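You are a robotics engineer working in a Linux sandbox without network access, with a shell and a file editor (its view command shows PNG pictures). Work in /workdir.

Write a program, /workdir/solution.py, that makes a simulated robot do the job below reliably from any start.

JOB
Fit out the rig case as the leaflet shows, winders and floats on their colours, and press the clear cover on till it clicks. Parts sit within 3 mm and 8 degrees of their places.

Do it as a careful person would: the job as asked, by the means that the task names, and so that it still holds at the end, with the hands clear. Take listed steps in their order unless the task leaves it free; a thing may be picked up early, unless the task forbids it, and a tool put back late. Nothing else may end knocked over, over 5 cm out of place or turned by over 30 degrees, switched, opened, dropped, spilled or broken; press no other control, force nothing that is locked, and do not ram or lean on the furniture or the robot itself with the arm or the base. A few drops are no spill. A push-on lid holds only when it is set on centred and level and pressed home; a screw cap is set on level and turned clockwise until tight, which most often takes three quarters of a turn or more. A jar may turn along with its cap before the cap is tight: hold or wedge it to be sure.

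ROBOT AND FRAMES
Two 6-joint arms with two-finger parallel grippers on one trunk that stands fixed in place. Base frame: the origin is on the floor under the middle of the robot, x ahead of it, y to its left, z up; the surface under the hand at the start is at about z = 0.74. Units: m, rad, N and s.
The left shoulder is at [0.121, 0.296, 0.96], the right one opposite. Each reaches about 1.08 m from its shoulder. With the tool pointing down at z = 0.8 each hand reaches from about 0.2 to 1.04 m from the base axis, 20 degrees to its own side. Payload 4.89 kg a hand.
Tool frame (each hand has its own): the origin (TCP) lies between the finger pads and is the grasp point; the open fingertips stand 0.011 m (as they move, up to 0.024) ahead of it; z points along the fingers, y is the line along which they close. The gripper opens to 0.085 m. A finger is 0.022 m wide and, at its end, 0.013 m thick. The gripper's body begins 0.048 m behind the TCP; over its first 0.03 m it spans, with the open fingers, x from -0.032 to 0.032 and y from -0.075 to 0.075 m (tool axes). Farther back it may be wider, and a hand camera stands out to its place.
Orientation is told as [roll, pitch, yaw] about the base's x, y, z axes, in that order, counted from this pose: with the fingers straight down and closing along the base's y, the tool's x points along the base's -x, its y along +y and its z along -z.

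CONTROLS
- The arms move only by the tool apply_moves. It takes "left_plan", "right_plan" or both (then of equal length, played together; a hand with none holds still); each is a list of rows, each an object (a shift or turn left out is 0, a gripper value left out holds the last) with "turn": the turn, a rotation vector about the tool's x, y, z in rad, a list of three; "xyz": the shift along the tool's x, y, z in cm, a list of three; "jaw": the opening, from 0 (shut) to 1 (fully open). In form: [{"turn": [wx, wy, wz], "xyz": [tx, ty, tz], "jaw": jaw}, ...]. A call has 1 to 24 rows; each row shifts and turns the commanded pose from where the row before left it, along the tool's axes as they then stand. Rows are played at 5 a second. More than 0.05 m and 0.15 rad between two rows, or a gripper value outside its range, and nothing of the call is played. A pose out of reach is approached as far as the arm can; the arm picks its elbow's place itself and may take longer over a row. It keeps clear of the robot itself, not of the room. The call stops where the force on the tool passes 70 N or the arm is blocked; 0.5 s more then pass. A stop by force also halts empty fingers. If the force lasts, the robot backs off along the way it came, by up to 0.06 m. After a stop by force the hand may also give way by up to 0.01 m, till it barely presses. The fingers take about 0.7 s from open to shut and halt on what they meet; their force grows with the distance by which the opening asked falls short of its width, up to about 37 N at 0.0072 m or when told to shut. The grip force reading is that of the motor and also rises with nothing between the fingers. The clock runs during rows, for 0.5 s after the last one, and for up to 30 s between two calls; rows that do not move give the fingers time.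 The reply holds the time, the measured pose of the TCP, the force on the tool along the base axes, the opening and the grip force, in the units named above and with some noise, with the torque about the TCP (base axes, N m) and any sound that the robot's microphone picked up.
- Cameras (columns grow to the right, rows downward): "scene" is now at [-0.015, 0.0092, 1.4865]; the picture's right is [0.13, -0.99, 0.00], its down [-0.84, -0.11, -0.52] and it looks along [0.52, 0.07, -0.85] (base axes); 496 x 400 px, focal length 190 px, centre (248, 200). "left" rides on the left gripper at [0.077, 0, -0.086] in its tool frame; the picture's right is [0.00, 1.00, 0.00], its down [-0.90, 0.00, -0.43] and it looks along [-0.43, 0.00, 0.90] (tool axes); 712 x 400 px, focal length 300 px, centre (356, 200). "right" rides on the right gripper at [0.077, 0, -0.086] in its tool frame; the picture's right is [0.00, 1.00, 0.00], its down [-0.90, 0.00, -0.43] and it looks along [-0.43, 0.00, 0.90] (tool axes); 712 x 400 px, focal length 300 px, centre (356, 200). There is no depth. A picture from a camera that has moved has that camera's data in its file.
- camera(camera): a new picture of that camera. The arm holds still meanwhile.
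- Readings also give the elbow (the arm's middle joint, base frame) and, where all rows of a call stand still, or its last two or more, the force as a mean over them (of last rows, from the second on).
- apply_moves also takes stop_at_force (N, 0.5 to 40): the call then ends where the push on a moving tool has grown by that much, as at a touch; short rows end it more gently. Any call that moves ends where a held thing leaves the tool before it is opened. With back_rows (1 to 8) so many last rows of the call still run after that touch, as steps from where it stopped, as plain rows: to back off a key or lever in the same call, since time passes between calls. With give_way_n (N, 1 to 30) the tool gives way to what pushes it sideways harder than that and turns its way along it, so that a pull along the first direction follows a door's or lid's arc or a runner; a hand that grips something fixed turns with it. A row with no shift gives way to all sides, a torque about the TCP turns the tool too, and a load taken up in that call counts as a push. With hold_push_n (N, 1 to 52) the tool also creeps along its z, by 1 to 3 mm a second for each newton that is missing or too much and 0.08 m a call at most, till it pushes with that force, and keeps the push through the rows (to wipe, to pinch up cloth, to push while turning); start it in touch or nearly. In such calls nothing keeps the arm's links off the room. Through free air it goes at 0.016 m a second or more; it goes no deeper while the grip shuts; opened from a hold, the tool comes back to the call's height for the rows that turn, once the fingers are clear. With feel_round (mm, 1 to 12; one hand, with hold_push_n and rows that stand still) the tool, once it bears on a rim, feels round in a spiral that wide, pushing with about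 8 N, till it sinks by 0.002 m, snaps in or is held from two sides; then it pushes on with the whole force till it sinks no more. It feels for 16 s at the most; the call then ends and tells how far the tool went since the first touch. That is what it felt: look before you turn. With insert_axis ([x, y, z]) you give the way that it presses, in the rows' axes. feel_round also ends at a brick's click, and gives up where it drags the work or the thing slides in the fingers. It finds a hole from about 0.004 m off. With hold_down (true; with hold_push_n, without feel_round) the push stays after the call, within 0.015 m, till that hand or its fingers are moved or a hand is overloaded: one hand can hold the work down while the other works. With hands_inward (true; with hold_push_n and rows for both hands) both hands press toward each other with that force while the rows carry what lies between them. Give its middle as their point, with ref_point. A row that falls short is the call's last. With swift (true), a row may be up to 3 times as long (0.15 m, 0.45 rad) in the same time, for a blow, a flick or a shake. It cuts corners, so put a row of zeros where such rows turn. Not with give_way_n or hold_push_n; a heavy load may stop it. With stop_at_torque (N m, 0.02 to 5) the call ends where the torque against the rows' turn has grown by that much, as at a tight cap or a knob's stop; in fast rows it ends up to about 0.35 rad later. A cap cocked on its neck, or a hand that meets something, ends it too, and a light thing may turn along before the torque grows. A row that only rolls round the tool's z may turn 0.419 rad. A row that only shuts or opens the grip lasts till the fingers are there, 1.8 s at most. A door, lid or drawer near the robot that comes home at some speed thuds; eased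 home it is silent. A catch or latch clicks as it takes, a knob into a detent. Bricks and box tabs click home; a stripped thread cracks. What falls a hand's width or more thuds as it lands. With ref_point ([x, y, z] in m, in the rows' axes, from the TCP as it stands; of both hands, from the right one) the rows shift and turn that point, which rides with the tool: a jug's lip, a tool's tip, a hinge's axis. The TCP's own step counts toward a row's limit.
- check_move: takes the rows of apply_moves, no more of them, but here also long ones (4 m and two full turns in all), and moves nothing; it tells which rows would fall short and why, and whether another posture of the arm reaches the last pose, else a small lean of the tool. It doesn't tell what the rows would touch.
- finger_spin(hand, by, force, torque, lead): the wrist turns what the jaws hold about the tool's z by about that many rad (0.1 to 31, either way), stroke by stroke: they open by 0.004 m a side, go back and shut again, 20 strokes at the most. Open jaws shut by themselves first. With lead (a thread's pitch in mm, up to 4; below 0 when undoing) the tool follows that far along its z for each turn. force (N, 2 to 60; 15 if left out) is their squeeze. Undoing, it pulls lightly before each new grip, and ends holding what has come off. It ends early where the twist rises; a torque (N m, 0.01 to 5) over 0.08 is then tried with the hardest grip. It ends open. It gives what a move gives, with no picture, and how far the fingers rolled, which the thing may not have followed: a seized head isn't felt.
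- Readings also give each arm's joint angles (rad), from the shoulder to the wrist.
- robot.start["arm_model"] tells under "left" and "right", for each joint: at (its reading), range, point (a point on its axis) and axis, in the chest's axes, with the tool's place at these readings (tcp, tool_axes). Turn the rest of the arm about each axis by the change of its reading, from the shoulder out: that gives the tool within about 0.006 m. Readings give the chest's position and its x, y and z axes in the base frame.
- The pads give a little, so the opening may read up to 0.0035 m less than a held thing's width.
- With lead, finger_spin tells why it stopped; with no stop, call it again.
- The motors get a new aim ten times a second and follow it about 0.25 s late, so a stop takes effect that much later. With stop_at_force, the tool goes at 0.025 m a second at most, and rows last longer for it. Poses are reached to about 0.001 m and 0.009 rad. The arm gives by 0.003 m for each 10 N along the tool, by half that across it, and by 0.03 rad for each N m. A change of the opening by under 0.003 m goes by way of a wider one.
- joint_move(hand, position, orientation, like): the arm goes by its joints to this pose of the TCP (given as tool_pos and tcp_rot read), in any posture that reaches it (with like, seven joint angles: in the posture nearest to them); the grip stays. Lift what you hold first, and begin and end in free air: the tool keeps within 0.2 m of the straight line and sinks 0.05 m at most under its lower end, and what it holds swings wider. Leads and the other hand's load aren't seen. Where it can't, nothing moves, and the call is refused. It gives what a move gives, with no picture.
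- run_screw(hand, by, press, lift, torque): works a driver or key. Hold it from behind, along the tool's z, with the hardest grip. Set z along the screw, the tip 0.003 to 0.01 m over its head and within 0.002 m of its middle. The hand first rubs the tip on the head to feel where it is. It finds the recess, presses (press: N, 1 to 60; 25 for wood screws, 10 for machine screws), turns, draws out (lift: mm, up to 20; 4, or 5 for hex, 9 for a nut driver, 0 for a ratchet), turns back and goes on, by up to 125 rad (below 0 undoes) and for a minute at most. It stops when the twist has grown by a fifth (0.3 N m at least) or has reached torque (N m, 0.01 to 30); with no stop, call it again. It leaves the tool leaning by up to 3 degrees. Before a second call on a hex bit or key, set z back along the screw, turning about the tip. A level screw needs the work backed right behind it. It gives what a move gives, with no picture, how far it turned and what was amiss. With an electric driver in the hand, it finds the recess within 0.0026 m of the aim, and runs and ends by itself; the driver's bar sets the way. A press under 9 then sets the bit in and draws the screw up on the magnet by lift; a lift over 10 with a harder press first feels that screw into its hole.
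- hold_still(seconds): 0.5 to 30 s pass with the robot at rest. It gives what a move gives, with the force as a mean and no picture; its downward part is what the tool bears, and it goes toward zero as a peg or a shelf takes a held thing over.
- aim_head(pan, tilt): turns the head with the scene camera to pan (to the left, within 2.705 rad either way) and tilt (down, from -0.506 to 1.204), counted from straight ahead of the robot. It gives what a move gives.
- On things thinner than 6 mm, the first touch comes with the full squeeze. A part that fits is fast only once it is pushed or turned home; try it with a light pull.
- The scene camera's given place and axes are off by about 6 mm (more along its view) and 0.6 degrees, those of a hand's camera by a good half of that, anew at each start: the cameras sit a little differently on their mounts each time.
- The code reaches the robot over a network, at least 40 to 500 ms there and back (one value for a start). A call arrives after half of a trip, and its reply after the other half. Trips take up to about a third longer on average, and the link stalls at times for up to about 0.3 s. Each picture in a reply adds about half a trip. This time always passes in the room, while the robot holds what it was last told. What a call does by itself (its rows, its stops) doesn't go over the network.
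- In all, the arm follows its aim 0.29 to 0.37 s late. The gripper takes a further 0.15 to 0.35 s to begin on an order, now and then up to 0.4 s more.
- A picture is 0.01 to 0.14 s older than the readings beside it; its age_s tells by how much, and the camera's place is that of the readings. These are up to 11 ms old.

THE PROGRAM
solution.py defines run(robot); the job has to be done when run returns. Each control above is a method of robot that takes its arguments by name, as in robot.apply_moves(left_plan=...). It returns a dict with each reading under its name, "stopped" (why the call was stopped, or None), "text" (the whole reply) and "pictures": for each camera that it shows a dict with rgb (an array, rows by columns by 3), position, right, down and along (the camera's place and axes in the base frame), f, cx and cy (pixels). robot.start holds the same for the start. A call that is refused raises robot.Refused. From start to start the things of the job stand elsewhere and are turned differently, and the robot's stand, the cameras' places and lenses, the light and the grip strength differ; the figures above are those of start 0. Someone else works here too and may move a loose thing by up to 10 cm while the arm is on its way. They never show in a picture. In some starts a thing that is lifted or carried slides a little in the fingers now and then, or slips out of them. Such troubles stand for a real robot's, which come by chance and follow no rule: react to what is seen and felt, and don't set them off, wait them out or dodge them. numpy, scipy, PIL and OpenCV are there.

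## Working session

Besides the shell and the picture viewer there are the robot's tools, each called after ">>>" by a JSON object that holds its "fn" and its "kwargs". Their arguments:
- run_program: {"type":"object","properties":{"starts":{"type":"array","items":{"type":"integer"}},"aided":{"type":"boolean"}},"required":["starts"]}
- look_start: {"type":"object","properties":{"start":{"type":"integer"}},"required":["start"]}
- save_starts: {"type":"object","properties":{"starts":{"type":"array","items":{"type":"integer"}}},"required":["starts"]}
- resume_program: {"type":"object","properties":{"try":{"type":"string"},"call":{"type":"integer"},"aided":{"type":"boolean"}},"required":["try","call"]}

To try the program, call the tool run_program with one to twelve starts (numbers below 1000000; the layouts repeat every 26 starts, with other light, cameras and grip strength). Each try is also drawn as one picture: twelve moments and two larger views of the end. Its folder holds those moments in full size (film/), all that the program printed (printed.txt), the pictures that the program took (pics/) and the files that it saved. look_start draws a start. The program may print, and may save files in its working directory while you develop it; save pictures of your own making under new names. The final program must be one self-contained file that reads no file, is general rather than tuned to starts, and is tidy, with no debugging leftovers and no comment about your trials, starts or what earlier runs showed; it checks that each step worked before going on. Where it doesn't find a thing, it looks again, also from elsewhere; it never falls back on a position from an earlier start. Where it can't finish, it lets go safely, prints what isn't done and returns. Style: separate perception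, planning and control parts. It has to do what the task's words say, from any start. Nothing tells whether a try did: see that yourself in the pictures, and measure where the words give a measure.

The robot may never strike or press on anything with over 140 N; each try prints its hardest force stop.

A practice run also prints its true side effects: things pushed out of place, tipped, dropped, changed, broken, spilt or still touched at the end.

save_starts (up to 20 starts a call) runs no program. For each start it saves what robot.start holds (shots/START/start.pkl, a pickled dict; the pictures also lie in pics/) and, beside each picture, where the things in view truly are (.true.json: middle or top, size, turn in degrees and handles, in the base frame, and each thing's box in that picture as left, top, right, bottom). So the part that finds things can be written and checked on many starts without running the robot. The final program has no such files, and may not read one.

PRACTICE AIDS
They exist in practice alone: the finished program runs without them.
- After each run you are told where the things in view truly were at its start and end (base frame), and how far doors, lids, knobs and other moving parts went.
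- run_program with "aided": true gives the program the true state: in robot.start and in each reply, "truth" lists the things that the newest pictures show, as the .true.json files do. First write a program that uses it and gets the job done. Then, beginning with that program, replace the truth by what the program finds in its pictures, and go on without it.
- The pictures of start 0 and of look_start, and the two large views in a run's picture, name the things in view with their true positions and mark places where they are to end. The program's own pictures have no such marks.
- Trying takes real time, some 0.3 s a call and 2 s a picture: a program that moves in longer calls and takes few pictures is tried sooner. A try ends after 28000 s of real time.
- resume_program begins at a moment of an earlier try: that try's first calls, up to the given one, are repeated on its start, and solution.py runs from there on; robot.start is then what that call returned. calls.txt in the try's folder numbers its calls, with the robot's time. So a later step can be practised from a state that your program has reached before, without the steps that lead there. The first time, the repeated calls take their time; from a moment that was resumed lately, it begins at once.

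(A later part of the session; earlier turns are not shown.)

>>> {"fn": "run_program", "kwargs": {"starts": [157,178,179,180,141,136,139,146,160,140,173,150], "aided": true}}

```text
start 157: the program ran to its end; ended at 945 s after 575 calls; force stops 0; side effects: none; picture: runs/024_start157/film.png
truly, at the start (base frame, m): rig case middle [0.363, -0.13, 0.752], turned -87.0 degrees; long divider middle [0.44, 0.245, 0.77], turned -90.0 degrees; short divider middle [0.315, 0.315, 0.77], turned -90.0 degrees; red rig winder middle [0.309, 0.027, 0.748], turned -5.0 degrees; orange rig winder middle [0.558, 0.316, 0.775], turned 36.0 degrees; yellow rig winder middle [0.336, 0.406, 0.775], turned -176.0 degrees; green rig winder middle [0.499, 0.056, 0.767], turned 76.0 degrees; blue rig winder middle [0.244, 0.151, 0.766], turned 172.0 degrees; spare hook tub middle [0.678, 0.348, 0.757], turned -160.0 degrees; medium sinker middle [0.594, 0.414, 0.76], turned 131.0 degrees; large sinker middle [0.302, 0.115, 0.771], turned -57.0 degrees; orange float middle [0.489, 0.156, 0.776], turned 7.0 degrees; white float middle [0.594, 0.144, 0.767], turned 122.0 degrees; clear cover middle [0.535, -0.09, 0.782], turned -90.0 degrees; case leaflet middle [0.739, 0.027, 0.873], turned -89.0 degrees; red beaded hook middle [0.509, -0.412, 0.756], turned -76.0 degrees
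truly, at the end (base frame, m): rig case middle [0.363, -0.128, 0.752], turned -87.0 degrees; long divider middle [0.363, -0.129, 0.766], turned -87.0 degrees; short divider middle [0.328, -0.148, 0.766], turned -177.0 degrees; red rig winder middle [0.392, -0.03, 0.771], turned -87.0 degrees; orange rig winder middle [0.395, -0.064, 0.771], turned 93.0 degrees; yellow rig winder middle [0.397, -0.098, 0.771], turned 93.0 degrees; green rig winder middle [0.399, -0.132, 0.771], turned 93.0 degrees; blue rig winder middle [0.401, -0.165, 0.771], turned -87.0 degrees; spare hook tub middle [0.403, -0.213, 0.762], turned -162.0 degrees; small sinker middle [0.32, -0.037, 0.763], turned -73.0 degrees; medium sinker middle [0.321, -0.074, 0.765], turned 82.0 degrees; large sinker middle [0.324, -0.116, 0.767], turned -85.0 degrees; orange float middle [0.328, -0.18, 0.772], turned -52.0 degrees; white float middle [0.329, -0.222, 0.772], turned 96.0 degrees; clear cover middle [0.363, -0.128, 0.794], turned -87.0 degrees
The rig case is fitted out and closed.

start 178: the program ran to its end; ended at 1350 s after 958 calls; force stops 0; side effects: none; picture: runs/024_start178/film.png
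truly, at the start (base frame, m): rig case middle [0.296, -0.305, 0.752], turned -85.0 degrees; long divider middle [0.39, 0.045, 0.77], turned -90.0 degrees; short divider middle [0.265, 0.115, 0.77], turned -90.0 degrees; red rig winder middle [0.579, 0.172, 0.766], turned -39.0 degrees; orange rig winder middle [0.418, -0.121, 0.775], turned -3.0 degrees; yellow rig winder middle [0.531, 0.03, 0.766], turned -75.0 degrees; green rig winder middle [0.536, -0.024, 0.766], turned 129.0 degrees; blue rig winder middle [0.562, -0.081, 0.748], turned -157.0 degrees; spare hook tub middle [0.183, 0.082, 0.757], turned -46.0 degrees; medium sinker middle [0.422, 0.105, 0.769], turned -31.0 degrees; large sinker middle [0.309, 0.081, 0.771], turned 71.0 degrees; orange float middle [0.393, 0.211, 0.776], turned 65.0 degrees; white float middle [0.353, 0.125, 0.776], turned -45.0 degrees; clear cover middle [0.485, -0.29, 0.782], turned -90.0 degrees; case leaflet middle [0.689, -0.121, 0.873], turned -86.0 degrees; case parts board middle [0.37, 0.045, 0.753], turned -90.0 degrees
truly, at the end (base frame, m): rig case middle [0.294, -0.305, 0.752], turned -84.0 degrees; long divider middle [0.294, -0.305, 0.766], turned -84.0 degrees; short divider middle [0.26, -0.327, 0.766], turned -174.0 degrees; red rig winder middle [0.321, -0.205, 0.771], turned -85.0 degrees; orange rig winder middle [0.325, -0.239, 0.771], turned 96.0 degrees; yellow rig winder middle [0.327, -0.273, 0.771], turned -85.0 degrees; green rig winder middle [0.331, -0.307, 0.771], turned 96.0 degrees; blue rig winder middle [0.334, -0.341, 0.771], turned -84.0 degrees; spare hook tub middle [0.339, -0.388, 0.762], turned 133.0 degrees; small sinker middle [0.247, -0.216, 0.763], turned -164.0 degrees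; medium sinker middle [0.251, -0.253, 0.765], turned -97.0 degrees; large sinker middle [0.254, -0.294, 0.767], turned 43.0 degrees; orange float middle [0.261, -0.359, 0.772], turned -59.0 degrees; white float middle [0.265, -0.401, 0.772], turned -100.0 degrees; clear cover middle [0.294, -0.305, 0.794], turned -85.0 degrees
small sinker: the fingers can't get at it
small sinker: it isn't where it was
small sinker: it isn't where it was
small sinker: the fingers can't get at it
The rig case is fitted out and closed.

start 179: the program ran to its end; ended at 1086 s after 678 calls; force stops 0; side effects: none; picture: runs/024_start179/film.png
truly, at the start (base frame, m): rig case middle [0.435, -0.229, 0.752], turned 77.0 degrees; long divider middle [0.53, 0.151, 0.77], turned -92.0 degrees; short divider middle [0.408, 0.226, 0.77], turned -92.0 degrees; red rig winder middle [0.783, 0.066, 0.766], turned 82.0 degrees; orange rig winder middle [0.634, -0.007, 0.775], turned -73.0 degrees; yellow rig winder middle [0.452, 0.302, 0.775], turned 4.0 degrees; green rig winder middle [0.374, 0.219, 0.775], turned -22.0 degrees; blue rig winder middle [0.395, 0.306, 0.775], turned -112.0 degrees; spare hook tub middle [0.376, 0.008, 0.766], turned -2.0 degrees; medium sinker middle [0.538, -0.012, 0.769], turned 170.0 degrees; large sinker middle [0.638, 0.043, 0.771], turned 1.0 degrees; orange float middle [0.725, -0.084, 0.767], turned -128.0 degrees; white float middle [0.701, 0.151, 0.767], turned 0.0 degrees; clear cover middle [0.673, -0.252, 0.782], turned -93.0 degrees; case parts board middle [0.51, 0.151, 0.753], turned -92.0 degrees; red beaded hook middle [0.609, -0.512, 0.756], turned -76.0 degrees
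truly, at the end (base frame, m): rig case middle [0.435, -0.227, 0.752], turned 77.0 degrees; long divider middle [0.435, -0.227, 0.766], turned -103.0 degrees; short divider middle [0.473, -0.218, 0.766], turned 167.0 degrees; red rig winder middle [0.377, -0.314, 0.771], turned 77.0 degrees; orange rig winder middle [0.385, -0.28, 0.771], turned -103.0 degrees; yellow rig winder middle [0.393, -0.247, 0.771], turned -104.0 degrees; green rig winder middle [0.402, -0.214, 0.771], turned -103.0 degrees; blue rig winder middle [0.41, -0.181, 0.771], turned -103.0 degrees; spare hook tub middle [0.419, -0.133, 0.762], turned -10.0 degrees; small sinker middle [0.451, -0.326, 0.763], turned -1.0 degrees; medium sinker middle [0.46, -0.291, 0.765], turned -159.0 degrees; large sinker middle [0.469, -0.251, 0.767], turned -40.0 degrees; orange float middle [0.483, -0.188, 0.772], turned 157.0 degrees; white float middle [0.493, -0.146, 0.772], turned -47.0 degrees; clear cover middle [0.435, -0.227, 0.794], turned -103.0 degrees
medium sinker: it slipped out of the fingers
medium sinker: it slipped out of the fingers
The rig case is fitted out and closed.

start 180: the program ran to its end; ended at 953 s after 592 calls; force stops 0; side effects: none; picture: runs/024_start180/film.png
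truly, at the start (base frame, m): rig case middle [0.345, -0.297, 0.752], turned 80.0 degrees; long divider middle [0.44, 0.095, 0.77], turned -90.0 degrees; short divider middle [0.315, 0.165, 0.77], turned -90.0 degrees; red rig winder middle [0.394, 0.207, 0.775], turned 116.0 degrees; orange rig winder middle [0.496, -0.12, 0.748], turned 32.0 degrees; yellow rig winder middle [0.496, 0.258, 0.775], turned -35.0 degrees; green rig winder middle [0.302, 0.243, 0.775], turned -166.0 degrees; blue rig winder middle [0.47, 0.148, 0.775], turned -3.0 degrees; spare hook tub middle [0.282, -0.033, 0.766], turned 30.0 degrees; small sinker middle [0.637, 0.162, 0.758], turned 13.0 degrees; large sinker middle [0.59, 0.135, 0.751], turned 91.0 degrees; orange float middle [0.621, -0.021, 0.767], turned 144.0 degrees; white float middle [0.248, 0.082, 0.767], turned -151.0 degrees; clear cover middle [0.547, -0.285, 0.782], turned -97.0 degrees; case leaflet middle [0.773, -0.106, 0.873], turned -94.0 degrees; red beaded hook middle [0.509, -0.562, 0.756], turned -76.0 degrees
truly, at the end (base frame, m): rig case middle [0.344, -0.299, 0.752], turned 80.0 degrees; long divider middle [0.344, -0.3, 0.766], turned -100.0 degrees; short divider middle [0.382, -0.288, 0.766], turned -10.0 degrees; red rig winder middle [0.291, -0.388, 0.771], turned 80.0 degrees; orange rig winder middle [0.297, -0.355, 0.771], turned -100.0 degrees; yellow rig winder middle [0.303, -0.322, 0.771], turned -100.0 degrees; green rig winder middle [0.309, -0.288, 0.771], turned -100.0 degrees; blue rig winder middle [0.314, -0.255, 0.771], turned -100.0 degrees; spare hook tub middle [0.322, -0.207, 0.762], turned 34.0 degrees; small sinker middle [0.365, -0.397, 0.763], turned -28.0 degrees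; medium sinker middle [0.371, -0.361, 0.765], turned 41.0 degrees; large sinker middle [0.379, -0.321, 0.767], turned 31.0 degrees; orange float middle [0.389, -0.256, 0.772], turned 78.0 degrees; white float middle [0.397, -0.215, 0.772], turned -160.0 degrees; clear cover middle [0.344, -0.299, 0.794], turned -100.0 degrees
The rig case is fitted out and closed.

start 141: the program ran to its end; ended at 862 s after 518 calls; force stops 0; side effects: none; picture: runs/024_start141/film.png
truly, at the start (base frame, m): rig case middle [0.341, -0.322, 0.752], turned -88.0 degrees; long divider middle [0.44, 0.045, 0.77], turned -90.0 degrees; short divider middle [0.315, 0.115, 0.77], turned -90.0 degrees; red rig winder middle [0.601, 0.07, 0.766], turned 170.0 degrees; orange rig winder middle [0.293, 0.035, 0.775], turned -83.0 degrees; yellow rig winder middle [0.638, 0.155, 0.766], turned -95.0 degrees; green rig winder middle [0.255, -0.028, 0.766], turned 47.0 degrees; blue rig winder middle [0.558, 0.072, 0.775], turned -10.0 degrees; spare hook tub middle [0.606, -0.007, 0.757], turned -114.0 degrees; medium sinker middle [0.325, -0.1, 0.769], turned -94.0 degrees; large sinker middle [0.615, -0.136, 0.762], turned 176.0 degrees; orange float middle [0.535, 0.225, 0.767], turned 36.0 degrees; white float middle [0.549, -0.031, 0.776], turned 161.0 degrees; clear cover middle [0.542, -0.321, 0.782], turned -88.0 degrees; case parts board middle [0.42, 0.045, 0.753], turned -90.0 degrees; case leaflet middle [0.762, -0.118, 0.873], turned -94.0 degrees
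truly, at the end (base frame, m): rig case middle [0.34, -0.322, 0.752], turned -88.0 degrees; long divider middle [0.34, -0.322, 0.766], turned -88.0 degrees; short divider middle [0.306, -0.341, 0.766], turned 2.0 degrees; red rig winder middle [0.372, -0.223, 0.771], turned 92.0 degrees; orange rig winder middle [0.373, -0.258, 0.771], turned -88.0 degrees; yellow rig winder middle [0.375, -0.292, 0.771], turned -88.0 degrees; green rig winder middle [0.376, -0.326, 0.771], turned 92.0 degrees; blue rig winder middle [0.378, -0.36, 0.771], turned 93.0 degrees; spare hook tub middle [0.38, -0.406, 0.762], turned -159.0 degrees; small sinker middle [0.298, -0.23, 0.763], turned -107.0 degrees; medium sinker middle [0.3, -0.267, 0.765], turned -39.0 degrees; large sinker middle [0.302, -0.309, 0.767], turned 149.0 degrees; orange float middle [0.305, -0.373, 0.772], turned -32.0 degrees; white float middle [0.306, -0.416, 0.772], turned 128.0 degrees; clear cover middle [0.34, -0.322, 0.794], turned -88.0 degrees
The rig case is fitted out and closed.

start 136: the program ran to its end; ended at 824 s after 533 calls; force stops 0; side effects: none; picture: runs/024_start136/film.png
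truly, at the start (base frame, m): rig case middle [0.304, -0.284, 0.752], turned -105.0 degrees; long divider middle [0.39, 0.095, 0.77], turned -90.0 degrees; short divider middle [0.265, 0.165, 0.77], turned -90.0 degrees; red rig winder middle [0.267, 0.011, 0.775], turned -118.0 degrees; orange rig winder middle [0.358, -0.046, 0.775], turned 162.0 degrees; yellow rig winder middle [0.587, 0.255, 0.766], turned 103.0 degrees; green rig winder middle [0.564, -0.093, 0.766], turned -87.0 degrees; blue rig winder middle [0.587, 0.019, 0.766], turned -138.0 degrees; spare hook tub middle [0.281, -0.066, 0.766], turned 23.0 degrees; medium sinker middle [0.353, 0.289, 0.76], turned -165.0 degrees; large sinker middle [0.503, -0.029, 0.771], turned -51.0 degrees; orange float middle [0.254, 0.245, 0.776], turned -17.0 degrees; white float middle [0.199, 0.183, 0.767], turned -171.0 degrees; clear cover middle [0.532, -0.283, 0.782], turned -77.0 degrees; case leaflet middle [0.763, -0.102, 0.873], turned -89.0 degrees; case parts board middle [0.37, 0.095, 0.753], turned -90.0 degrees
truly, at the end (base frame, m): rig case middle [0.302, -0.286, 0.752], turned -105.0 degrees; long divider middle [0.302, -0.286, 0.766], turned -105.0 degrees; short divider middle [0.264, -0.294, 0.766], turned -15.0 degrees; red rig winder middle [0.362, -0.202, 0.771], turned -105.0 degrees; orange rig winder middle [0.354, -0.235, 0.771], turned -105.0 degrees; yellow rig winder middle [0.345, -0.267, 0.771], turned 75.0 degrees; green rig winder middle [0.335, -0.301, 0.771], turned -105.0 degrees; blue rig winder middle [0.326, -0.333, 0.771], turned -105.0 degrees; spare hook tub middle [0.314, -0.38, 0.762], turned 60.0 degrees; small sinker middle [0.29, -0.186, 0.763], turned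 -19.0 degrees; medium sinker middle [0.28, -0.222, 0.765], turned 100.0 degrees; large sinker middle [0.269, -0.261, 0.767], turned -90.0 degrees; orange float middle [0.253, -0.325, 0.772], turned 73.0 degrees; white float middle [0.241, -0.365, 0.772], turned -119.0 degrees; clear cover middle [0.302, -0.286, 0.794], turned -105.0 degrees
The rig case is fitted out and closed.

start 139: the program did not end by itself; ended at 93 s after 67 calls; force stops 0; side effects: none; picture: runs/024_start139/film.png
truly, at the start (base frame, m): rig case middle [0.348, -0.313, 0.752], turned -99.0 degrees; long divider middle [0.44, 0.095, 0.77], turned -90.0 degrees; short divider middle [0.315, 0.165, 0.77], turned -90.0 degrees; red rig winder middle [0.423, 0.281, 0.766], turned -84.0 degrees; orange rig winder middle [0.602, 0.087, 0.766], turned 75.0 degrees; yellow rig winder middle [0.303, 0.087, 0.775], turned -169.0 degrees; green rig winder middle [0.281, -0.073, 0.775], turned -119.0 degrees; blue rig winder middle [0.617, 0.258, 0.748], turned -167.0 degrees; spare hook tub middle [0.605, -0.021, 0.757], turned -102.0 degrees; medium sinker middle [0.595, 0.028, 0.76], turned -92.0 degrees; large sinker middle [0.617, 0.183, 0.762], turned -62.0 degrees; orange float middle [0.453, 0.24, 0.776], turned -73.0 degrees; white float middle [0.613, -0.105, 0.767], turned 142.0 degrees; clear cover middle [0.55, -0.303, 0.782], turned -95.0 degrees; case parts board middle [0.42, 0.095, 0.753], turned -90.0 degrees; case leaflet middle [0.783, -0.099, 0.873], turned -96.0 degrees
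truly, at the end (base frame, m): rig case middle [0.348, -0.313, 0.752], turned -99.0 degrees; long divider middle [0.44, 0.095, 0.77], turned -90.0 degrees; short divider middle [0.315, 0.165, 0.77], turned -90.0 degrees; red rig winder middle [0.423, 0.281, 0.766], turned -84.0 degrees; orange rig winder middle [0.602, 0.087, 0.766], turned 75.0 degrees; yellow rig winder middle [0.303, 0.087, 0.775], turned -169.0 degrees; green rig winder middle [0.281, -0.073, 0.775], turned -119.0 degrees; blue rig winder middle [0.617, 0.258, 0.748], turned -167.0 degrees; spare hook tub middle [0.605, -0.021, 0.757], turned -102.0 degrees; small sinker middle [0.392, -0.071, 0.767], turned 23.0 degrees; medium sinker middle [0.595, 0.028, 0.76], turned -92.0 degrees; large sinker middle [0.617, 0.183, 0.762], turned -62.0 degrees; orange float middle [0.453, 0.24, 0.776], turned -73.0 degrees; white float middle [0.613, -0.105, 0.767], turned 142.0 degrees; clear cover middle [0.55, -0.303, 0.782], turned -95.0 degrees; case parts board middle [0.42, 0.095, 0.753], turned -90.0 degrees

start 146: the program did not end by itself; ended at 85 s after 70 calls; force stops 0; side effects: none; picture: runs/024_start146/film.png
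truly, at the start (base frame, m): rig case middle [0.287, -0.142, 0.752], turned -92.0 degrees; long divider middle [0.39, 0.195, 0.77], turned -90.0 degrees; short divider middle [0.265, 0.265, 0.77], turned -90.0 degrees; red rig winder middle [0.575, 0.214, 0.766], turned -75.0 degrees; orange rig winder middle [0.563, 0.095, 0.766], turned -67.0 degrees; yellow rig winder middle [0.506, 0.347, 0.775], turned -179.0 degrees; green rig winder middle [0.615, 0.311, 0.766], turned 171.0 degrees; blue rig winder middle [0.418, 0.291, 0.775], turned -176.0 degrees; spare hook tub middle [0.234, 0.335, 0.766], turned 10.0 degrees; large sinker middle [0.217, 0.206, 0.762], turned -98.0 degrees; orange float middle [0.409, 0.36, 0.776], turned -47.0 degrees; white float middle [0.317, 0.232, 0.776], turned -7.0 degrees; clear cover middle [0.491, -0.153, 0.782], turned -77.0 degrees; case leaflet middle [0.729, -0.092, 0.873], turned -89.0 degrees; case parts board middle [0.37, 0.195, 0.753], turned -90.0 degrees
truly, at the end (base frame, m): rig case middle [0.287, -0.142, 0.752], turned -92.0 degrees; long divider middle [0.39, 0.195, 0.77], turned -90.0 degrees; short divider middle [0.265, 0.265, 0.77], turned -90.0 degrees; red rig winder middle [0.575, 0.214, 0.766], turned -75.0 degrees; orange rig winder middle [0.563, 0.095, 0.766], turned -67.0 degrees; yellow rig winder middle [0.506, 0.347, 0.775], turned -179.0 degrees; green rig winder middle [0.615, 0.311, 0.766], turned 171.0 degrees; blue rig winder middle [0.418, 0.291, 0.775], turned -176.0 degrees; spare hook tub middle [0.234, 0.335, 0.766], turned 10.0 degrees; small sinker middle [0.196, 0.146, 0.758], turned -74.0 degrees; medium sinker middle [0.318, 0.162, 0.769], turned 75.0 degrees; large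 sinker middle [0.217, 0.206, 0.762], turned -98.0 degrees; orange float middle [0.409, 0.36, 0.776], turned -47.0 degrees; white float middle [0.317, 0.232, 0.776], turned -7.0 degrees; clear cover middle [0.491, -0.153, 0.782], turned -77.0 degrees; case parts board middle [0.37, 0.195, 0.753], turned -90.0 degrees

start 160: the program ran to its end; ended at 1004 s after 559 calls; force stops 0; side effects: none; picture: runs/024_start160/film.png
truly, at the start (base frame, m): rig case middle [0.434, -0.268, 0.752], turned -89.0 degrees; long divider middle [0.54, 0.095, 0.77], turned -90.0 degrees; short divider middle [0.415, 0.165, 0.77], turned -90.0 degrees; red rig winder middle [0.749, -0.074, 0.766], turned 166.0 degrees; orange rig winder middle [0.729, 0.017, 0.766], turned 45.0 degrees; yellow rig winder middle [0.449, 0.261, 0.775], turned 155.0 degrees; green rig winder middle [0.708, -0.079, 0.748], turned 77.0 degrees; blue rig winder middle [0.571, -0.071, 0.775], turned 49.0 degrees; spare hook tub middle [0.478, -0.067, 0.766], turned 78.0 degrees; small sinker middle [0.588, 0.283, 0.747], turned -178.0 degrees; medium sinker middle [0.623, 0.244, 0.769], turned 38.0 degrees; large sinker middle [0.419, 0.093, 0.771], turned -119.0 degrees; orange float middle [0.385, 0.197, 0.776], turned 80.0 degrees; white float middle [0.694, 0.118, 0.767], turned 30.0 degrees; clear cover middle [0.647, -0.246, 0.782], turned 88.0 degrees; case parts board middle [0.52, 0.095, 0.753], turned -90.0 degrees
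truly, at the end (base frame, m): rig case middle [0.432, -0.264, 0.752], turned -88.0 degrees; long divider middle [0.432, -0.264, 0.766], turned -89.0 degrees; short divider middle [0.397, -0.283, 0.766], turned -178.0 degrees; red rig winder middle [0.466, -0.166, 0.771], turned 92.0 degrees; orange rig winder middle [0.466, -0.2, 0.771], turned 92.0 degrees; yellow rig winder middle [0.468, -0.234, 0.771], turned 92.0 degrees; green rig winder middle [0.469, -0.268, 0.771], turned -88.0 degrees; blue rig winder middle [0.47, -0.301, 0.771], turned 92.0 degrees; spare hook tub middle [0.471, -0.35, 0.762], turned 51.0 degrees; small sinker middle [0.392, -0.172, 0.763], turned -57.0 degrees; medium sinker middle [0.393, -0.209, 0.765], turned 36.0 degrees; large sinker middle [0.393, -0.25, 0.767], turned -153.0 degrees; orange float middle [0.395, -0.315, 0.772], turned 17.0 degrees; white float middle [0.397, -0.357, 0.772], turned -5.0 degrees; clear cover middle [0.432, -0.264, 0.794], turned 92.0 degrees
The rig case is fitted out and closed.

start 140: the program ran to its end; ended at 888 s after 510 calls; force stops 0; side effects: none; picture: runs/024_start140/film.png
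truly, at the start (base frame, m): rig case middle [0.41, -0.26, 0.752], turned -96.0 degrees; long divider middle [0.49, 0.095, 0.77], turned -90.0 degrees; short divider middle [0.365, 0.165, 0.77], turned -90.0 degrees; red rig winder middle [0.296, -0.147, 0.766], turned -6.0 degrees; orange rig winder middle [0.429, 0.187, 0.775], turned 98.0 degrees; yellow rig winder middle [0.665, 0.211, 0.766], turned -85.0 degrees; green rig winder middle [0.334, 0.246, 0.775], turned 19.0 degrees; blue rig winder middle [0.317, -0.012, 0.766], turned -12.0 degrees; spare hook tub middle [0.365, 0.025, 0.766], turned -90.0 degrees; small sinker middle [0.434, -0.016, 0.767], turned 73.0 degrees; medium sinker middle [0.354, -0.104, 0.76], turned 5.0 degrees; large sinker middle [0.403, 0.277, 0.762], turned -41.0 degrees; orange float middle [0.357, 0.101, 0.776], turned -41.0 degrees; white float middle [0.307, 0.095, 0.767], turned -121.0 degrees; clear cover middle [0.602, -0.365, 0.782], turned -93.0 degrees; red beaded hook middle [0.559, -0.562, 0.756], turned -76.0 degrees
truly, at the end (base frame, m): rig case middle [0.408, -0.258, 0.752], turned -95.0 degrees; long divider middle [0.408, -0.258, 0.766], turned -95.0 degrees; short divider middle [0.371, -0.272, 0.766], turned 175.0 degrees; red rig winder middle [0.454, -0.165, 0.771], turned -95.0 degrees; orange rig winder middle [0.45, -0.199, 0.771], turned 85.0 degrees; yellow rig winder middle [0.447, -0.232, 0.771], turned -95.0 degrees; green rig winder middle [0.443, -0.266, 0.771], turned -95.0 degrees; blue rig winder middle [0.44, -0.3, 0.771], turned -95.0 degrees; spare hook tub middle [0.437, -0.347, 0.762], turned -145.0 degrees; small sinker middle [0.379, -0.161, 0.763], turned 14.0 degrees; medium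 sinker middle [0.376, -0.199, 0.765], turned 5.0 degrees; large sinker middle [0.372, -0.239, 0.767], turned -43.0 degrees; orange float middle [0.366, -0.304, 0.772], turned -12.0 degrees; white float middle [0.361, -0.346, 0.772], turned 142.0 degrees; clear cover middle [0.408, -0.258, 0.794], turned -95.0 degrees
The rig case is fitted out and closed.

start 173: the program ran to its end; ended at 2597 s after 1441 calls; force stops 0; side effects: none; picture: runs/024_start173/film.png
truly, at the start (base frame, m): rig case middle [0.654, -0.256, 0.752], turned -42.0 degrees; long divider middle [0.491, 0.06, 0.77], turned -45.0 degrees; short divider middle [0.354, 0.021, 0.77], turned -45.0 degrees; red rig winder middle [0.336, 0.179, 0.766], turned -78.0 degrees; orange rig winder middle [0.429, -0.124, 0.766], turned 28.0 degrees; yellow rig winder middle [0.433, 0.187, 0.775], turned 149.0 degrees; green rig winder middle [0.476, 0.238, 0.775], turned 50.0 degrees; blue rig winder middle [0.475, 0.024, 0.775], turned 49.0 degrees; spare hook tub middle [0.659, 0.122, 0.757], turned -32.0 degrees; medium sinker middle [0.543, -0.163, 0.749], turned -136.0 degrees; large sinker middle [0.402, -0.074, 0.771], turned 152.0 degrees; orange float middle [0.63, -0.046, 0.767], turned -45.0 degrees; white float middle [0.506, -0.16, 0.761], turned 133.0 degrees; clear cover middle [0.8, -0.11, 0.782], turned -45.0 degrees; case parts board middle [0.477, 0.046, 0.753], turned -45.0 degrees; case leaflet middle [0.838, 0.169, 0.873], turned -49.0 degrees
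truly, at the end (base frame, m): rig case middle [0.653, -0.256, 0.752], turned -41.0 degrees; long divider middle [0.653, -0.256, 0.766], turned -41.0 degrees; short divider middle [0.643, -0.294, 0.766], turned -131.0 degrees; red rig winder middle [0.604, -0.164, 0.771], turned -41.0 degrees; orange rig winder middle [0.63, -0.187, 0.771], turned -41.0 degrees; yellow rig winder middle [0.655, -0.21, 0.771], turned 139.0 degrees; green rig winder middle [0.68, -0.233, 0.771], turned 139.0 degrees; blue rig winder middle [0.706, -0.254, 0.771], turned -41.0 degrees; spare hook tub middle [0.742, -0.287, 0.762], turned -28.0 degrees; small sinker middle [0.558, -0.224, 0.763], turned -96.0 degrees; medium sinker middle [0.585, -0.248, 0.765], turned -48.0 degrees; large sinker middle [0.616, -0.275, 0.767], turned 122.0 degrees; orange float middle [0.665, -0.318, 0.772], turned -110.0 degrees; white float middle [0.697, -0.346, 0.772], turned -142.0 degrees; clear cover middle [0.8, -0.11, 0.782], turned -45.0 degrees
medium sinker: it isn't in its place
medium sinker: it isn't where it was
medium sinker: the fingers can't get at it
medium sinker: the fingers can't get at it
medium sinker: it can't be found
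medium sinker: it isn't where it was
medium sinker: it isn't where it was
medium sinker: it isn't where it was
medium sinker: it isn't where it was
medium sinker: it isn't where it was
medium sinker: it isn't where it was
medium sinker: it isn't where it was
medium sinker: it can't be found
medium sinker: it isn't where it was
medium sinker: it isn't where it was
medium sinker: it isn't where it was
medium sinker: it isn't where it was
medium sinker: it can't be found
Not in place: medium sinker, cover

start 150: the program ran to its end; ended at 948 s after 552 calls; force stops 0; side effects: none; picture: runs/024_start150/film.png
truly, at the start (base frame, m): rig case middle [0.431, -0.17, 0.752], turned 79.0 degrees; long divider middle [0.54, 0.195, 0.77], turned -90.0 degrees; short divider middle [0.415, 0.265, 0.77], turned -90.0 degrees; red rig winder middle [0.733, 0.128, 0.766], turned 92.0 degrees; orange rig winder middle [0.731, 0.071, 0.766], turned 43.0 degrees; yellow rig winder middle [0.455, 0.289, 0.775], turned -48.0 degrees; green rig winder middle [0.527, 0.384, 0.766], turned -130.0 degrees; blue rig winder middle [0.722, 0.192, 0.766], turned -77.0 degrees; spare hook tub middle [0.444, 0.193, 0.766], turned -112.0 degrees; small sinker middle [0.564, 0.07, 0.767], turned -169.0 degrees; medium sinker middle [0.436, 0.392, 0.76], turned 51.0 degrees; large sinker middle [0.396, 0.038, 0.771], turned 59.0 degrees; orange float middle [0.734, 0.3, 0.767], turned -120.0 degrees; white float middle [0.584, 0.161, 0.776], turned -165.0 degrees; clear cover middle [0.651, -0.148, 0.782], turned -96.0 degrees; case parts board middle [0.52, 0.195, 0.753], turned -90.0 degrees
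truly, at the end (base frame, m): rig case middle [0.431, -0.172, 0.752], turned 78.0 degrees; long divider middle [0.431, -0.172, 0.766], turned -102.0 degrees; short divider middle [0.469, -0.161, 0.766], turned -12.0 degrees; red rig winder middle [0.377, -0.259, 0.771], turned 78.0 degrees; orange rig winder middle [0.383, -0.227, 0.771], turned 78.0 degrees; yellow rig winder middle [0.39, -0.193, 0.771], turned -102.0 degrees; green rig winder middle [0.397, -0.16, 0.771], turned -102.0 degrees; blue rig winder middle [0.405, -0.126, 0.771], turned -102.0 degrees; spare hook tub middle [0.414, -0.078, 0.762], turned -148.0 degrees; small sinker middle [0.45, -0.27, 0.763], turned 159.0 degrees; medium sinker middle [0.457, -0.235, 0.765], turned -68.0 degrees; large sinker middle [0.466, -0.194, 0.767], turned 20.0 degrees; orange float middle [0.479, -0.13, 0.772], turned 134.0 degrees; white float middle [0.487, -0.089, 0.772], turned 131.0 degrees; clear cover middle [0.431, -0.172, 0.794], turned -102.0 degrees
white float: it slipped out of the fingers
The rig case is fitted out and closed.
```

```bash
cd /workdir && for s in 139 146; do echo == $s; tail -n 25 runs/024_start$s/printed.txt | cut -c1-250; tail -n 5 runs/024_start$s/log.txt | cut -c1-250; tail -3 runs/024_start$s/calls.txt | cut -c1-200; done
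```

```text
== 139
case [np.float64(0.54), np.float64(0.51)]
calibrated right 6 0.94
calibrated left 5 0.89
  [67] leaflet case leaflet 0.00 at [ 782.  -101.8  873. ] tilt 0.0 yaw -96.0 | err [-1.  -2.8 -0. ] true tilt 0 yaw -96.0
65 90.4 s check_move
66 92.4 s apply_moves
67 92.6 s camera
== 146
case [np.float64(0.88), np.float64(0.94)]
calibrated right 6 0.92
calibrated left 6 0.92
  [70] leaflet case leaflet 0.00 at [728.  -89.1 873. ] tilt 0.0 yaw -88.0 | err [-1.   2.9  0. ] true tilt 0 yaw -89.0
68 83.5 s check_move
69 85.3 s apply_moves
70 85.4 s camera
```

```bash
cd /workdir && cat src/h_job.py
```

```text
# ---------------------------------------------------------------- control: carrying one thing

FEELING_ROUND = np.vstack([np.zeros((1, 3)), 1.2 * circle(4), 2.3 * circle(8)[[1, 5, 3, 7, 0, 4, 2, 6]]]) * MM


def held_in(tool, thing, grip):
    """The thing's pose in the tool's frame once the fingers have shut on it, which centres it between them."""
    held = tool.inverse() @ thing
    held.p[1] = grip.tool.inverse().p[1]
    return held


class Carry:
    """Carries out a planned transfer of one thing."""

    def __init__(self, lookout, name, transfer):
        self.lookout, self.scene, self.name, self.shape = lookout, lookout.scene, name, SHAPES[name]
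        self.transfer, self.hand = transfer, lookout.hands[transfer.hand]
        self.held = transfer.grip.tool.inverse()
        self.bottomed = False

    def take(self):
        """Grip the thing and lift it."""
        scene, hand, name, stance = self.scene, self.hand, self.name, self.transfer.take
        if not hand.travel(stance.tool):
            raise Setback("there is no way to it")
        score, pose = scene.refit(name, [hand.look()], scene.poses[name], NEAR)
        note("confirm", name, score, pose)  #DBG
        if score < 0.55 * SURE[self.shape.kind]:
            raise Setback("it isn't where it was")
        free = hand.descend(stance.tool.shifted(0.024 * UP), 4, 4 * MM)
        if free:
            hand.line_up(stance.tool, 0.8 * MM)
            free = hand.lower(stance.tool.p[2], 3, 2 * MM)
        if not free and hand.tool.p[2] > stance.tool.p[2] + 2 * MM:
            print("   touched", (hand.tool.p - stance.tool.p) * 1000)  #DBG
            raise Obstruction("the fingers touched something on the way down", hand.name, stance.tool)
        if self.transfer.grip.feel:
            self.feel_down()
        hand.set_opening(0)
        self.held = held_in(hand.tool, stance.thing, self.transfer.grip)
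        print("   width", hand.opening, self.transfer.grip.width, hand.read("gripper_force"))  #DBG
        self.check_width()
        note("gripped", name, 0, hand.tool @ self.held)  #DBG
        hand.load, hand.load_width = self.held.outward(bulk(name)), self.transfer.grip.width
        hand.rise()

    def feel_down(self):
        """Touch what the thing lies on, and rise by as much as the fingertips advance when they shut."""
        hand, stance, grip = self.hand, self.transfer.take, self.transfer.grip
        advance = fingertip_lead(grip.width) - fingertip_lead(stance.opening)
        free = hand.lower(stance.tool.p[2] - grip.feel - advance, 2.5, 0.8 * MM)
        print("   felt", free, (hand.tool.p - stance.tool.p) * 1000, advance * 1000, hand.read("force"))  #DBG
        hand.lift(np.clip(stance.tool.p[2] - 1.5 * MM - hand.tool.p[2], 0, advance - 0.3 * MM))

    def drag(self):
        """Press the shut fingertips on the thing and draw it along."""
        hand, start, end = self.hand, self.transfer.take.tool, self.transfer.leave.tool
        if not hand.travel(start):
            raise Setback("there is no way to it")
        if hand.descend(start.shifted(0.012 * UP), 4, 4 * MM):
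            hand.line_up(start, 0.8 * MM)
            if not hand.lower(start.p[2] - 4 * MM, 2, MM):
                print("   drag", (hand.tool.p - start.p) * 1000, (end.p - start.p) * 1000)  #DBG
                hand.wipe(end.p - start.p, 3)
                print("   dragged", (hand.tool.p - start.p) * 1000, hand.read("force"))  #DBG
                self.scene.poses[self.name] = self.scene.poses[self.name].shifted(0.7 * (end.p - start.p))
        hand.rise()

    def pass_on(self):
        """Hand the thing over to the other hand, and have that bring it into its place."""
        giver, give, transfer = self.hand, self.transfer.leave, self.transfer.follows
        taker, take = self.lookout.hands[transfer.hand], transfer.take
        taker.set_opening(take.opening)
        if not giver.travel(give.thing @ self.held.inverse()):
            raise Setback("there is no way to the other hand", giver.name, give.tool)
        pose = giver.tool @ self.held @ give.thing.inverse() @ take.thing
        goal = pose @ transfer.grip.tool
        if not taker.travel(goal.shifted(-0.05 * goal.axis)):
            raise Setback("the other hand can't get to it", taker.name, take.tool)
        note("meeting", self.name, 0, pose); taker.look()  #DBG
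        try:
            taker.shift(taker.tool.step_to(goal.shifted(-0.03 * goal.axis)))
            if not taker.move(straight(taker.aim.pose, goal.p - taker.tool.p, 4 * MM), 1, stop_at_force=4):
                raise Setback("the other hand touched it too soon")
            held = held_in(taker.tool, pose, transfer.grip)
            taker.set_opening(0)
            print("   handover", taker.opening, taker.read("force"), giver.read("force"))  #DBG
            if abs(taker.opening - transfer.grip.width) > 2 * MM:
                raise Setback("the other hand didn't get hold of it")
        except Setback:
            taker.back_off(take.opening)
            raise
        self.transfer, self.hand, self.held = transfer, taker, held
        taker.load, taker.load_width = held.outward(bulk(self.name)), transfer.grip.width
        giver.back_off(give.opening)
        self.lookout.use(taker)
        self.insert()

    def check_width(self):
        """Make sure that the fingers have the right thing; the sinkers are told apart by their width."""
        scene, width = self.scene, self.hand.opening
        if self.name in SINKERS and self.transfer.grip.width == self.shape.size[0]:
            for other in set(SINKERS) - scene.seated:
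                if abs(width - SHAPES[other].size[0]) < MM:
                    scene.felt.add(other)
                    scene.relabel(self.name, other, scene.poses[self.name])
        if abs(width - self.transfer.grip.width) > (4 if self.transfer.grip.feel else 2) * MM:
            self.hand.let_go(self.transfer.take.opening)
            scene.doubt(self.name)
            raise Setback("the grip had the wrong width", self.hand.name, self.transfer.take.tool)

    def leave(self, stance):
        self.scene.poses[self.name] = self.hand.tool @ self.held
        self.hand.let_go(stance.opening)

    def set_down(self):
        """Leave the thing on a free spot."""
        hand, stance = self.hand, self.transfer.leave
        goal = stance.thing @ self.held.inverse()
        if not hand.travel(goal):
            raise Setback("there is no way to the free spot")
        free = hand.descend(goal.shifted(-1.5 * MM * UP), 2, 0.8 * MM)
        print("   set down", free, (hand.tool.p - goal.p) * 1000)  #DBG
        if hand.tool.p[2] > goal.p[2] + 0.022:
            raise Obstruction("the spot for it isn't free", hand.name, stance.tool)
        self.leave(stance)

    def put_back(self):
        """Leave the thing where it was taken, or else right below the hand."""
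        hand, stance = self.lookout.use(self.hand), self.transfer.home
        goal = stance.thing @ self.held.inverse()
        if hand.travel(goal):
            self.thread(goal, 0.018, np.eye(3))
        else:
            hand.lower(TABLE, 3, 2 * MM)
        self.leave(stance)

    def thread(self, goal, depth, axes, beyond=3 * MM):
        """Lower the thing into a holder this deep; where it lands on the rim, feel round for the way in."""
        hand, stops, offsets = self.hand, [], list(FEELING_ROUND @ axes.T)
        while offsets and len(stops) < 18:
            target = goal.shifted(offsets[0])
            hand.line_up(target)
            free = hand.lower(goal.p[2] - beyond, 5, 1.2 * MM)
            miss = hand.tool.p - target.p
            print("   thread", free, offsets[0] * 1000, miss * 1000, hand.read("force"))  #DBG
            stops.append(miss[2])
            repeats = 5 if self.shape.kind == "divider" else 2
            slid = len(stops) >= repeats and np.ptp(stops[-repeats:]) < MM and miss[2] < depth - 3 * MM
            if free or slid or miss[2] < 2.8 * MM:
                self.bottomed = free or miss[2] < 2.8 * MM
                return True
            if np.hypot(*miss[:2]) < 0.7 * MM or len(stops) > 2:
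                offsets.pop(0)
            hand.lift(2.5 * MM)
        return False

    def insert(self):
        """Bring the thing into its place in the case, and leave it there."""
        scene, hand, name, stance = self.scene, self.hand, self.name, self.transfer.leave
        place, fall = scene.case.inverse() @ stance.thing, SHORT_FALL.get(name, 0)
        depth = SEAT_DEPTH[self.shape.kind] - fall
        aside = [0, -3 * MM * (name == "short divider"), depth + 5 * MM]
        goal = lambda shift=0: scene.case @ place.shifted(shift) @ self.held.inverse()
        for _ in range(3):
            if not hand.travel(goal()):
                raise Setback("there is no way to the case")
            if self.case_stays():
                if not hand.descend(goal(aside), 4, 3 * MM):
                    hand.lift(3 * MM)
                if self.case_stays():
                    break
        else:
            raise Setback("the case doesn't stay put")
        if not self.thread(goal(), depth, scene.case.R, 0 if fall else 3 * MM):
            raise Setback("it doesn't go into its place")
        if name == "cover":
            self.press_home(goal())
        self.leave(stance)

    def case_stays(self):
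        """Look at the case, which is loose; False if it has been moved."""
        pose, before = self.hand.tool @ self.held, self.scene.case.outward(CASE_BLOCK)
        note("held", self.name, 0, pose)  #DBG
        self.lookout.track_case(self.hand.look(), [pose.outward(points) for points, _ in self.shape.pieces])
        return np.abs(self.scene.case.outward(CASE_BLOCK) - before).max() < 6 * MM

    def press_home(self, goal):
        hand = self.hand
        for force in (32, 40):
            hand.lower(goal.p[2] - 0.015, force, MM)
            print("   pressed", force, (hand.tool.p - goal.p) * 1000, hand.sounds[-3:])  #DBG
            if any("snap" in sound or "click" in sound for sound in hand.sounds[-4:]):
                return
        raise NoClick("it doesn't click")


# ---------------------------------------------------------------- control: the job

class Job:
    def __init__(self, robot):
        readings = dict(robot.start)
        self.hands = {name: Hand(robot, name, readings) for name in HANDS}
        self.lookout = Lookout(self.hands)
        self.scene = self.lookout.scene
        self.shunned = []

    def planner(self, name, without=()):
        planner = Planner({hand.name: hand.arm for hand in self.lookout.ready_hands()}, self.scene, name, without)
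        planner.refused += self.shunned
        return planner

    def checked(self, planner, plan):
        """The first transfer of this planning function that the robot itself finds within reach, or None."""
        for _ in range(14):
            transfer = plan()
            if transfer is None:
                break
            hand = self.lookout.use(self.hands[transfer.hand])
            hand.set_opening(transfer.take.opening)
            short = [stance.tool for stance in (transfer.take, transfer.leave) if not hand.can_reach(stance.tool)]
            print("   plan", transfer.hand, round(transfer.cost, 1), transfer.grip.cost, "refused", len(short))  #DBG
            if not short:
                return transfer
            planner.refused += [(hand.name, tool) for tool in short]
        return None

    def carry_out(self, name, transfer, ending):
        """Take the thing and end with this step. After a setback the hand is left empty and clear."""
        carry = Carry(self.lookout, name, transfer)
        try:
            try:
                carry.take()
                ending(carry)
            except Setback:
                if carry.hand.holding:
                    carry.put_back()
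                raise
        finally:
            hand = carry.hand
            if hand.load_width:
                note("lost", name, 0, hand.tool)  #DBG
                pose = hand.tool @ carry.held
                self.scene.poses[name] = Pose([*pose.p[:2], TABLE + 0.02], pose.R)
                hand.let_go(hand.opening + 0.008)
        return carry

    def set_aside(self, planner, shunned=None):
        """Move the planner's thing to a free spot, away from the shunned point; False if there is no way."""
        scene, name = self.scene, planner.name
        transfer = self.checked(planner, lambda: planner.stopover(scene.poses[name], scene.drop_point(name), shunned))
        if transfer is not None:
            self.carry_out(name, transfer, Carry.set_down)
        return transfer is not None

    def drag_clear(self, planner):
        """Draw the planner's thing off what hems it in; False if there is no way."""
        name = planner.name
        transfer = self.checked(planner, lambda: planner.drag(self.scene.poses[name]))
        if transfer is not None:
            Carry(self.lookout, name, transfer).drag()
        return transfer is not None

    def make_room(self, name):
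        """Move a loose neighbour away that keeps the fingers from this thing; False if there is none."""
        scene, start = self.scene, self.scene.poses[name]
        gaps = {other: np.linalg.norm(pose.p - start.p) for other, pose in scene.poses.items()
                if other != name and other not in scene.seated and SHAPES[other].round}
        for other in sorted(gaps, key=gaps.get):
            if (gaps[other] < 0.08 + SHAPES[name].reach and self.planner(name, [other]).can_take(start)
                    and self.lookout.locate(other) and self.set_aside(self.planner(other), start.p)):
                return True
        return False

    def advance(self, name):
        """Bring a thing that has just been seen one step nearer to its place; False if there is no way."""
        scene, planner = self.scene, self.planner(name)
        start, seat = scene.poses[name], scene.drop_point(name)
        transfer = self.checked(planner, lambda: planner.transfer(start, [seat]))
        if transfer is None and name in HOLDERS:
            transfer = self.checked(planner, lambda: planner.handover(start, seat))
        if transfer is not None:
            carry = self.carry_out(name, transfer, Carry.pass_on if transfer.follows else Carry.insert)
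            self.check_seats([name], [carry.hand.look()], wary=not carry.bottomed)
            return True
        return SHAPES[name].round and self.set_aside(planner) or self.make_room(name) or self.drag_clear(planner)

    def check_seats(self, names, views, wary=False):
        """Count as seated those of these things that the views, or else a closer look, find in their places."""
        scene = self.scene
        self.lookout.track_case(views[-1])
        for name in names:
            scene.seated.add(name)
            scene.move_case(scene.case)
            doubtful = wary or not scene.shows_seated(name, views)
            if doubtful and self.lookout.locate(name) and not scene.at_seat(name, scene.poses[name]):
                print(f"{name}: it isn't in its place")
                scene.seated.remove(name)
            scene.move_case(scene.case)

    def fit_part(self, name):
        """Go on with one thing till it sits in its place or nothing more can be done about it."""
        scene = self.scene
        self.shunned, scene.doubted = [], []
        for _ in range(10):
            try:
                if name in scene.seated:
                    return
                if not self.lookout.locate(name):
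                    print(f"{name}: it can't be found")
                    return
                if name != "cover" and scene.at_seat(name, scene.poses[name]):
                    scene.seated.add(name)
                elif not self.advance(name):
                    print(f"{name}: the fingers can't get at it")
                    if not (self.shunned or scene.doubt(name)):
                        return
                    self.shunned = []
            except Setback as setback:
                print(f"{name}: {setback}")
                if isinstance(setback, NoClick):
                    return
                if setback.tool is not None:
                    self.shunned.append((setback.hand, setback.tool))
                if isinstance(setback, Obstruction):
                    point = setback.tool.p
                    self.lookout.find_loose(self.lookout.survey(point, 0.14), point, 0.14)
                    self.lookout.locate("cover")

    def secure(self, name):
        """Stand a thing that is about to topple off the board on a safe spot, before the board gets jogged."""
        try:
            if self.scene.on_brink(name) and self.lookout.locate(name) and self.scene.on_brink(name):
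                self.set_aside(self.planner(name))
        except Setback as setback:
            print(f"{name}: {setback}")

    def do(self):
        scene, parts = self.scene, [name for name in SHAPES if name != "cover"]
        if not self.lookout.get_bearings():
            return
        for name, pose in self.scene.poses.items(): note("survey", name, 0, pose)  #DBG
        for name in parts:
            self.secure(name)
        for _ in range(3):
            for name in parts:
                self.fit_part(name)
            views = self.lookout.case_views(self.lookout.ready_hands()[0], CALIBRATION_VIEWS[::2])
            if views:
                self.check_seats([name for name in parts if name in scene.seated], views)
            if scene.seated.issuperset(parts):
                self.fit_part("cover")
            if "cover" in scene.seated:
                return

    def withdraw(self):
        """Set down what a hand may still hold, and bring the hands out of the way."""
        for hand in self.hands.values():
            if hand.holding:
                hand.lower(TABLE, 3, 2 * MM)
                hand.let_go(hand.opening + 0.008)
        self.lookout.hand.park()


def run(robot):
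    job = Job(robot)
    for step in (job.do, job.withdraw):
        try:
            step()
        except Exception as trouble:
            print("CRASH " + traceback.format_exc()[-1500:])  #DBG
            print(f"Gave up: {trouble}")
    undone = [name for name in SHAPES if name not in job.scene.seated]
    print("Not in place: " + ", ".join(undone) if undone else "The rig case is fitted out and closed.")
```

```bash
cd /workdir && ls -la runs/024_start139 runs/024_start146 | head -50; cat runs/024_start139/printed.txt | wc; free -m; dmesg 2>/dev/null | tail -5; cat /sys/fs/cgroup/memory.events 2>/dev/null; cat /sys/fs/cgroup/memory.max /sys/fs/cgroup/memory.peak 2>/dev/null
```

```text
runs/024_start139:
total 1420
drwxr-xr-x   4 agent agent    4096 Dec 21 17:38 .
drwxr-xr-x 100 agent agent    4096 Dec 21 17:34 ..
-rw-r--r--   1 agent agent    1329 Jan  1  1970 calls.txt
drwxr-xr-x   2 agent agent    4096 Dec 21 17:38 film
-rw-r--r--   1 agent agent 1301864 Jan  1  1970 film.png
-rw-r--r--   1 agent agent     212 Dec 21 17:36 log.txt
drwxr-xr-x   2 agent agent    4096 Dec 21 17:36 pics
-rw-r--r--   1 agent agent       0 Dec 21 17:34 printed.txt
-rw-r--r--   1 agent agent  122946 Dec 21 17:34 solution.py

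runs/024_start146:
total 1484
drwxr-xr-x   4 agent agent    4096 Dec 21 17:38 .
drwxr-xr-x 100 agent agent    4096 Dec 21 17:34 ..
-rw-r--r--   1 agent agent    1388 Jan  1  1970 calls.txt
drwxr-xr-x   2 agent agent    4096 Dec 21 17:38 film
-rw-r--r--   1 agent agent 1367925 Jan  1  1970 film.png
-rw-r--r--   1 agent agent     209 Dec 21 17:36 log.txt
drwxr-xr-x   2 agent agent    4096 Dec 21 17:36 pics
-rw-r--r--   1 agent agent       0 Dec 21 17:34 printed.txt
-rw-r--r--   1 agent agent  122946 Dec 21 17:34 solution.py
      0       0       0
               total        used        free      shared  buff/cache   available
Mem:            3987         369        2986          13         864        3618
Swap:              0           0           0
```

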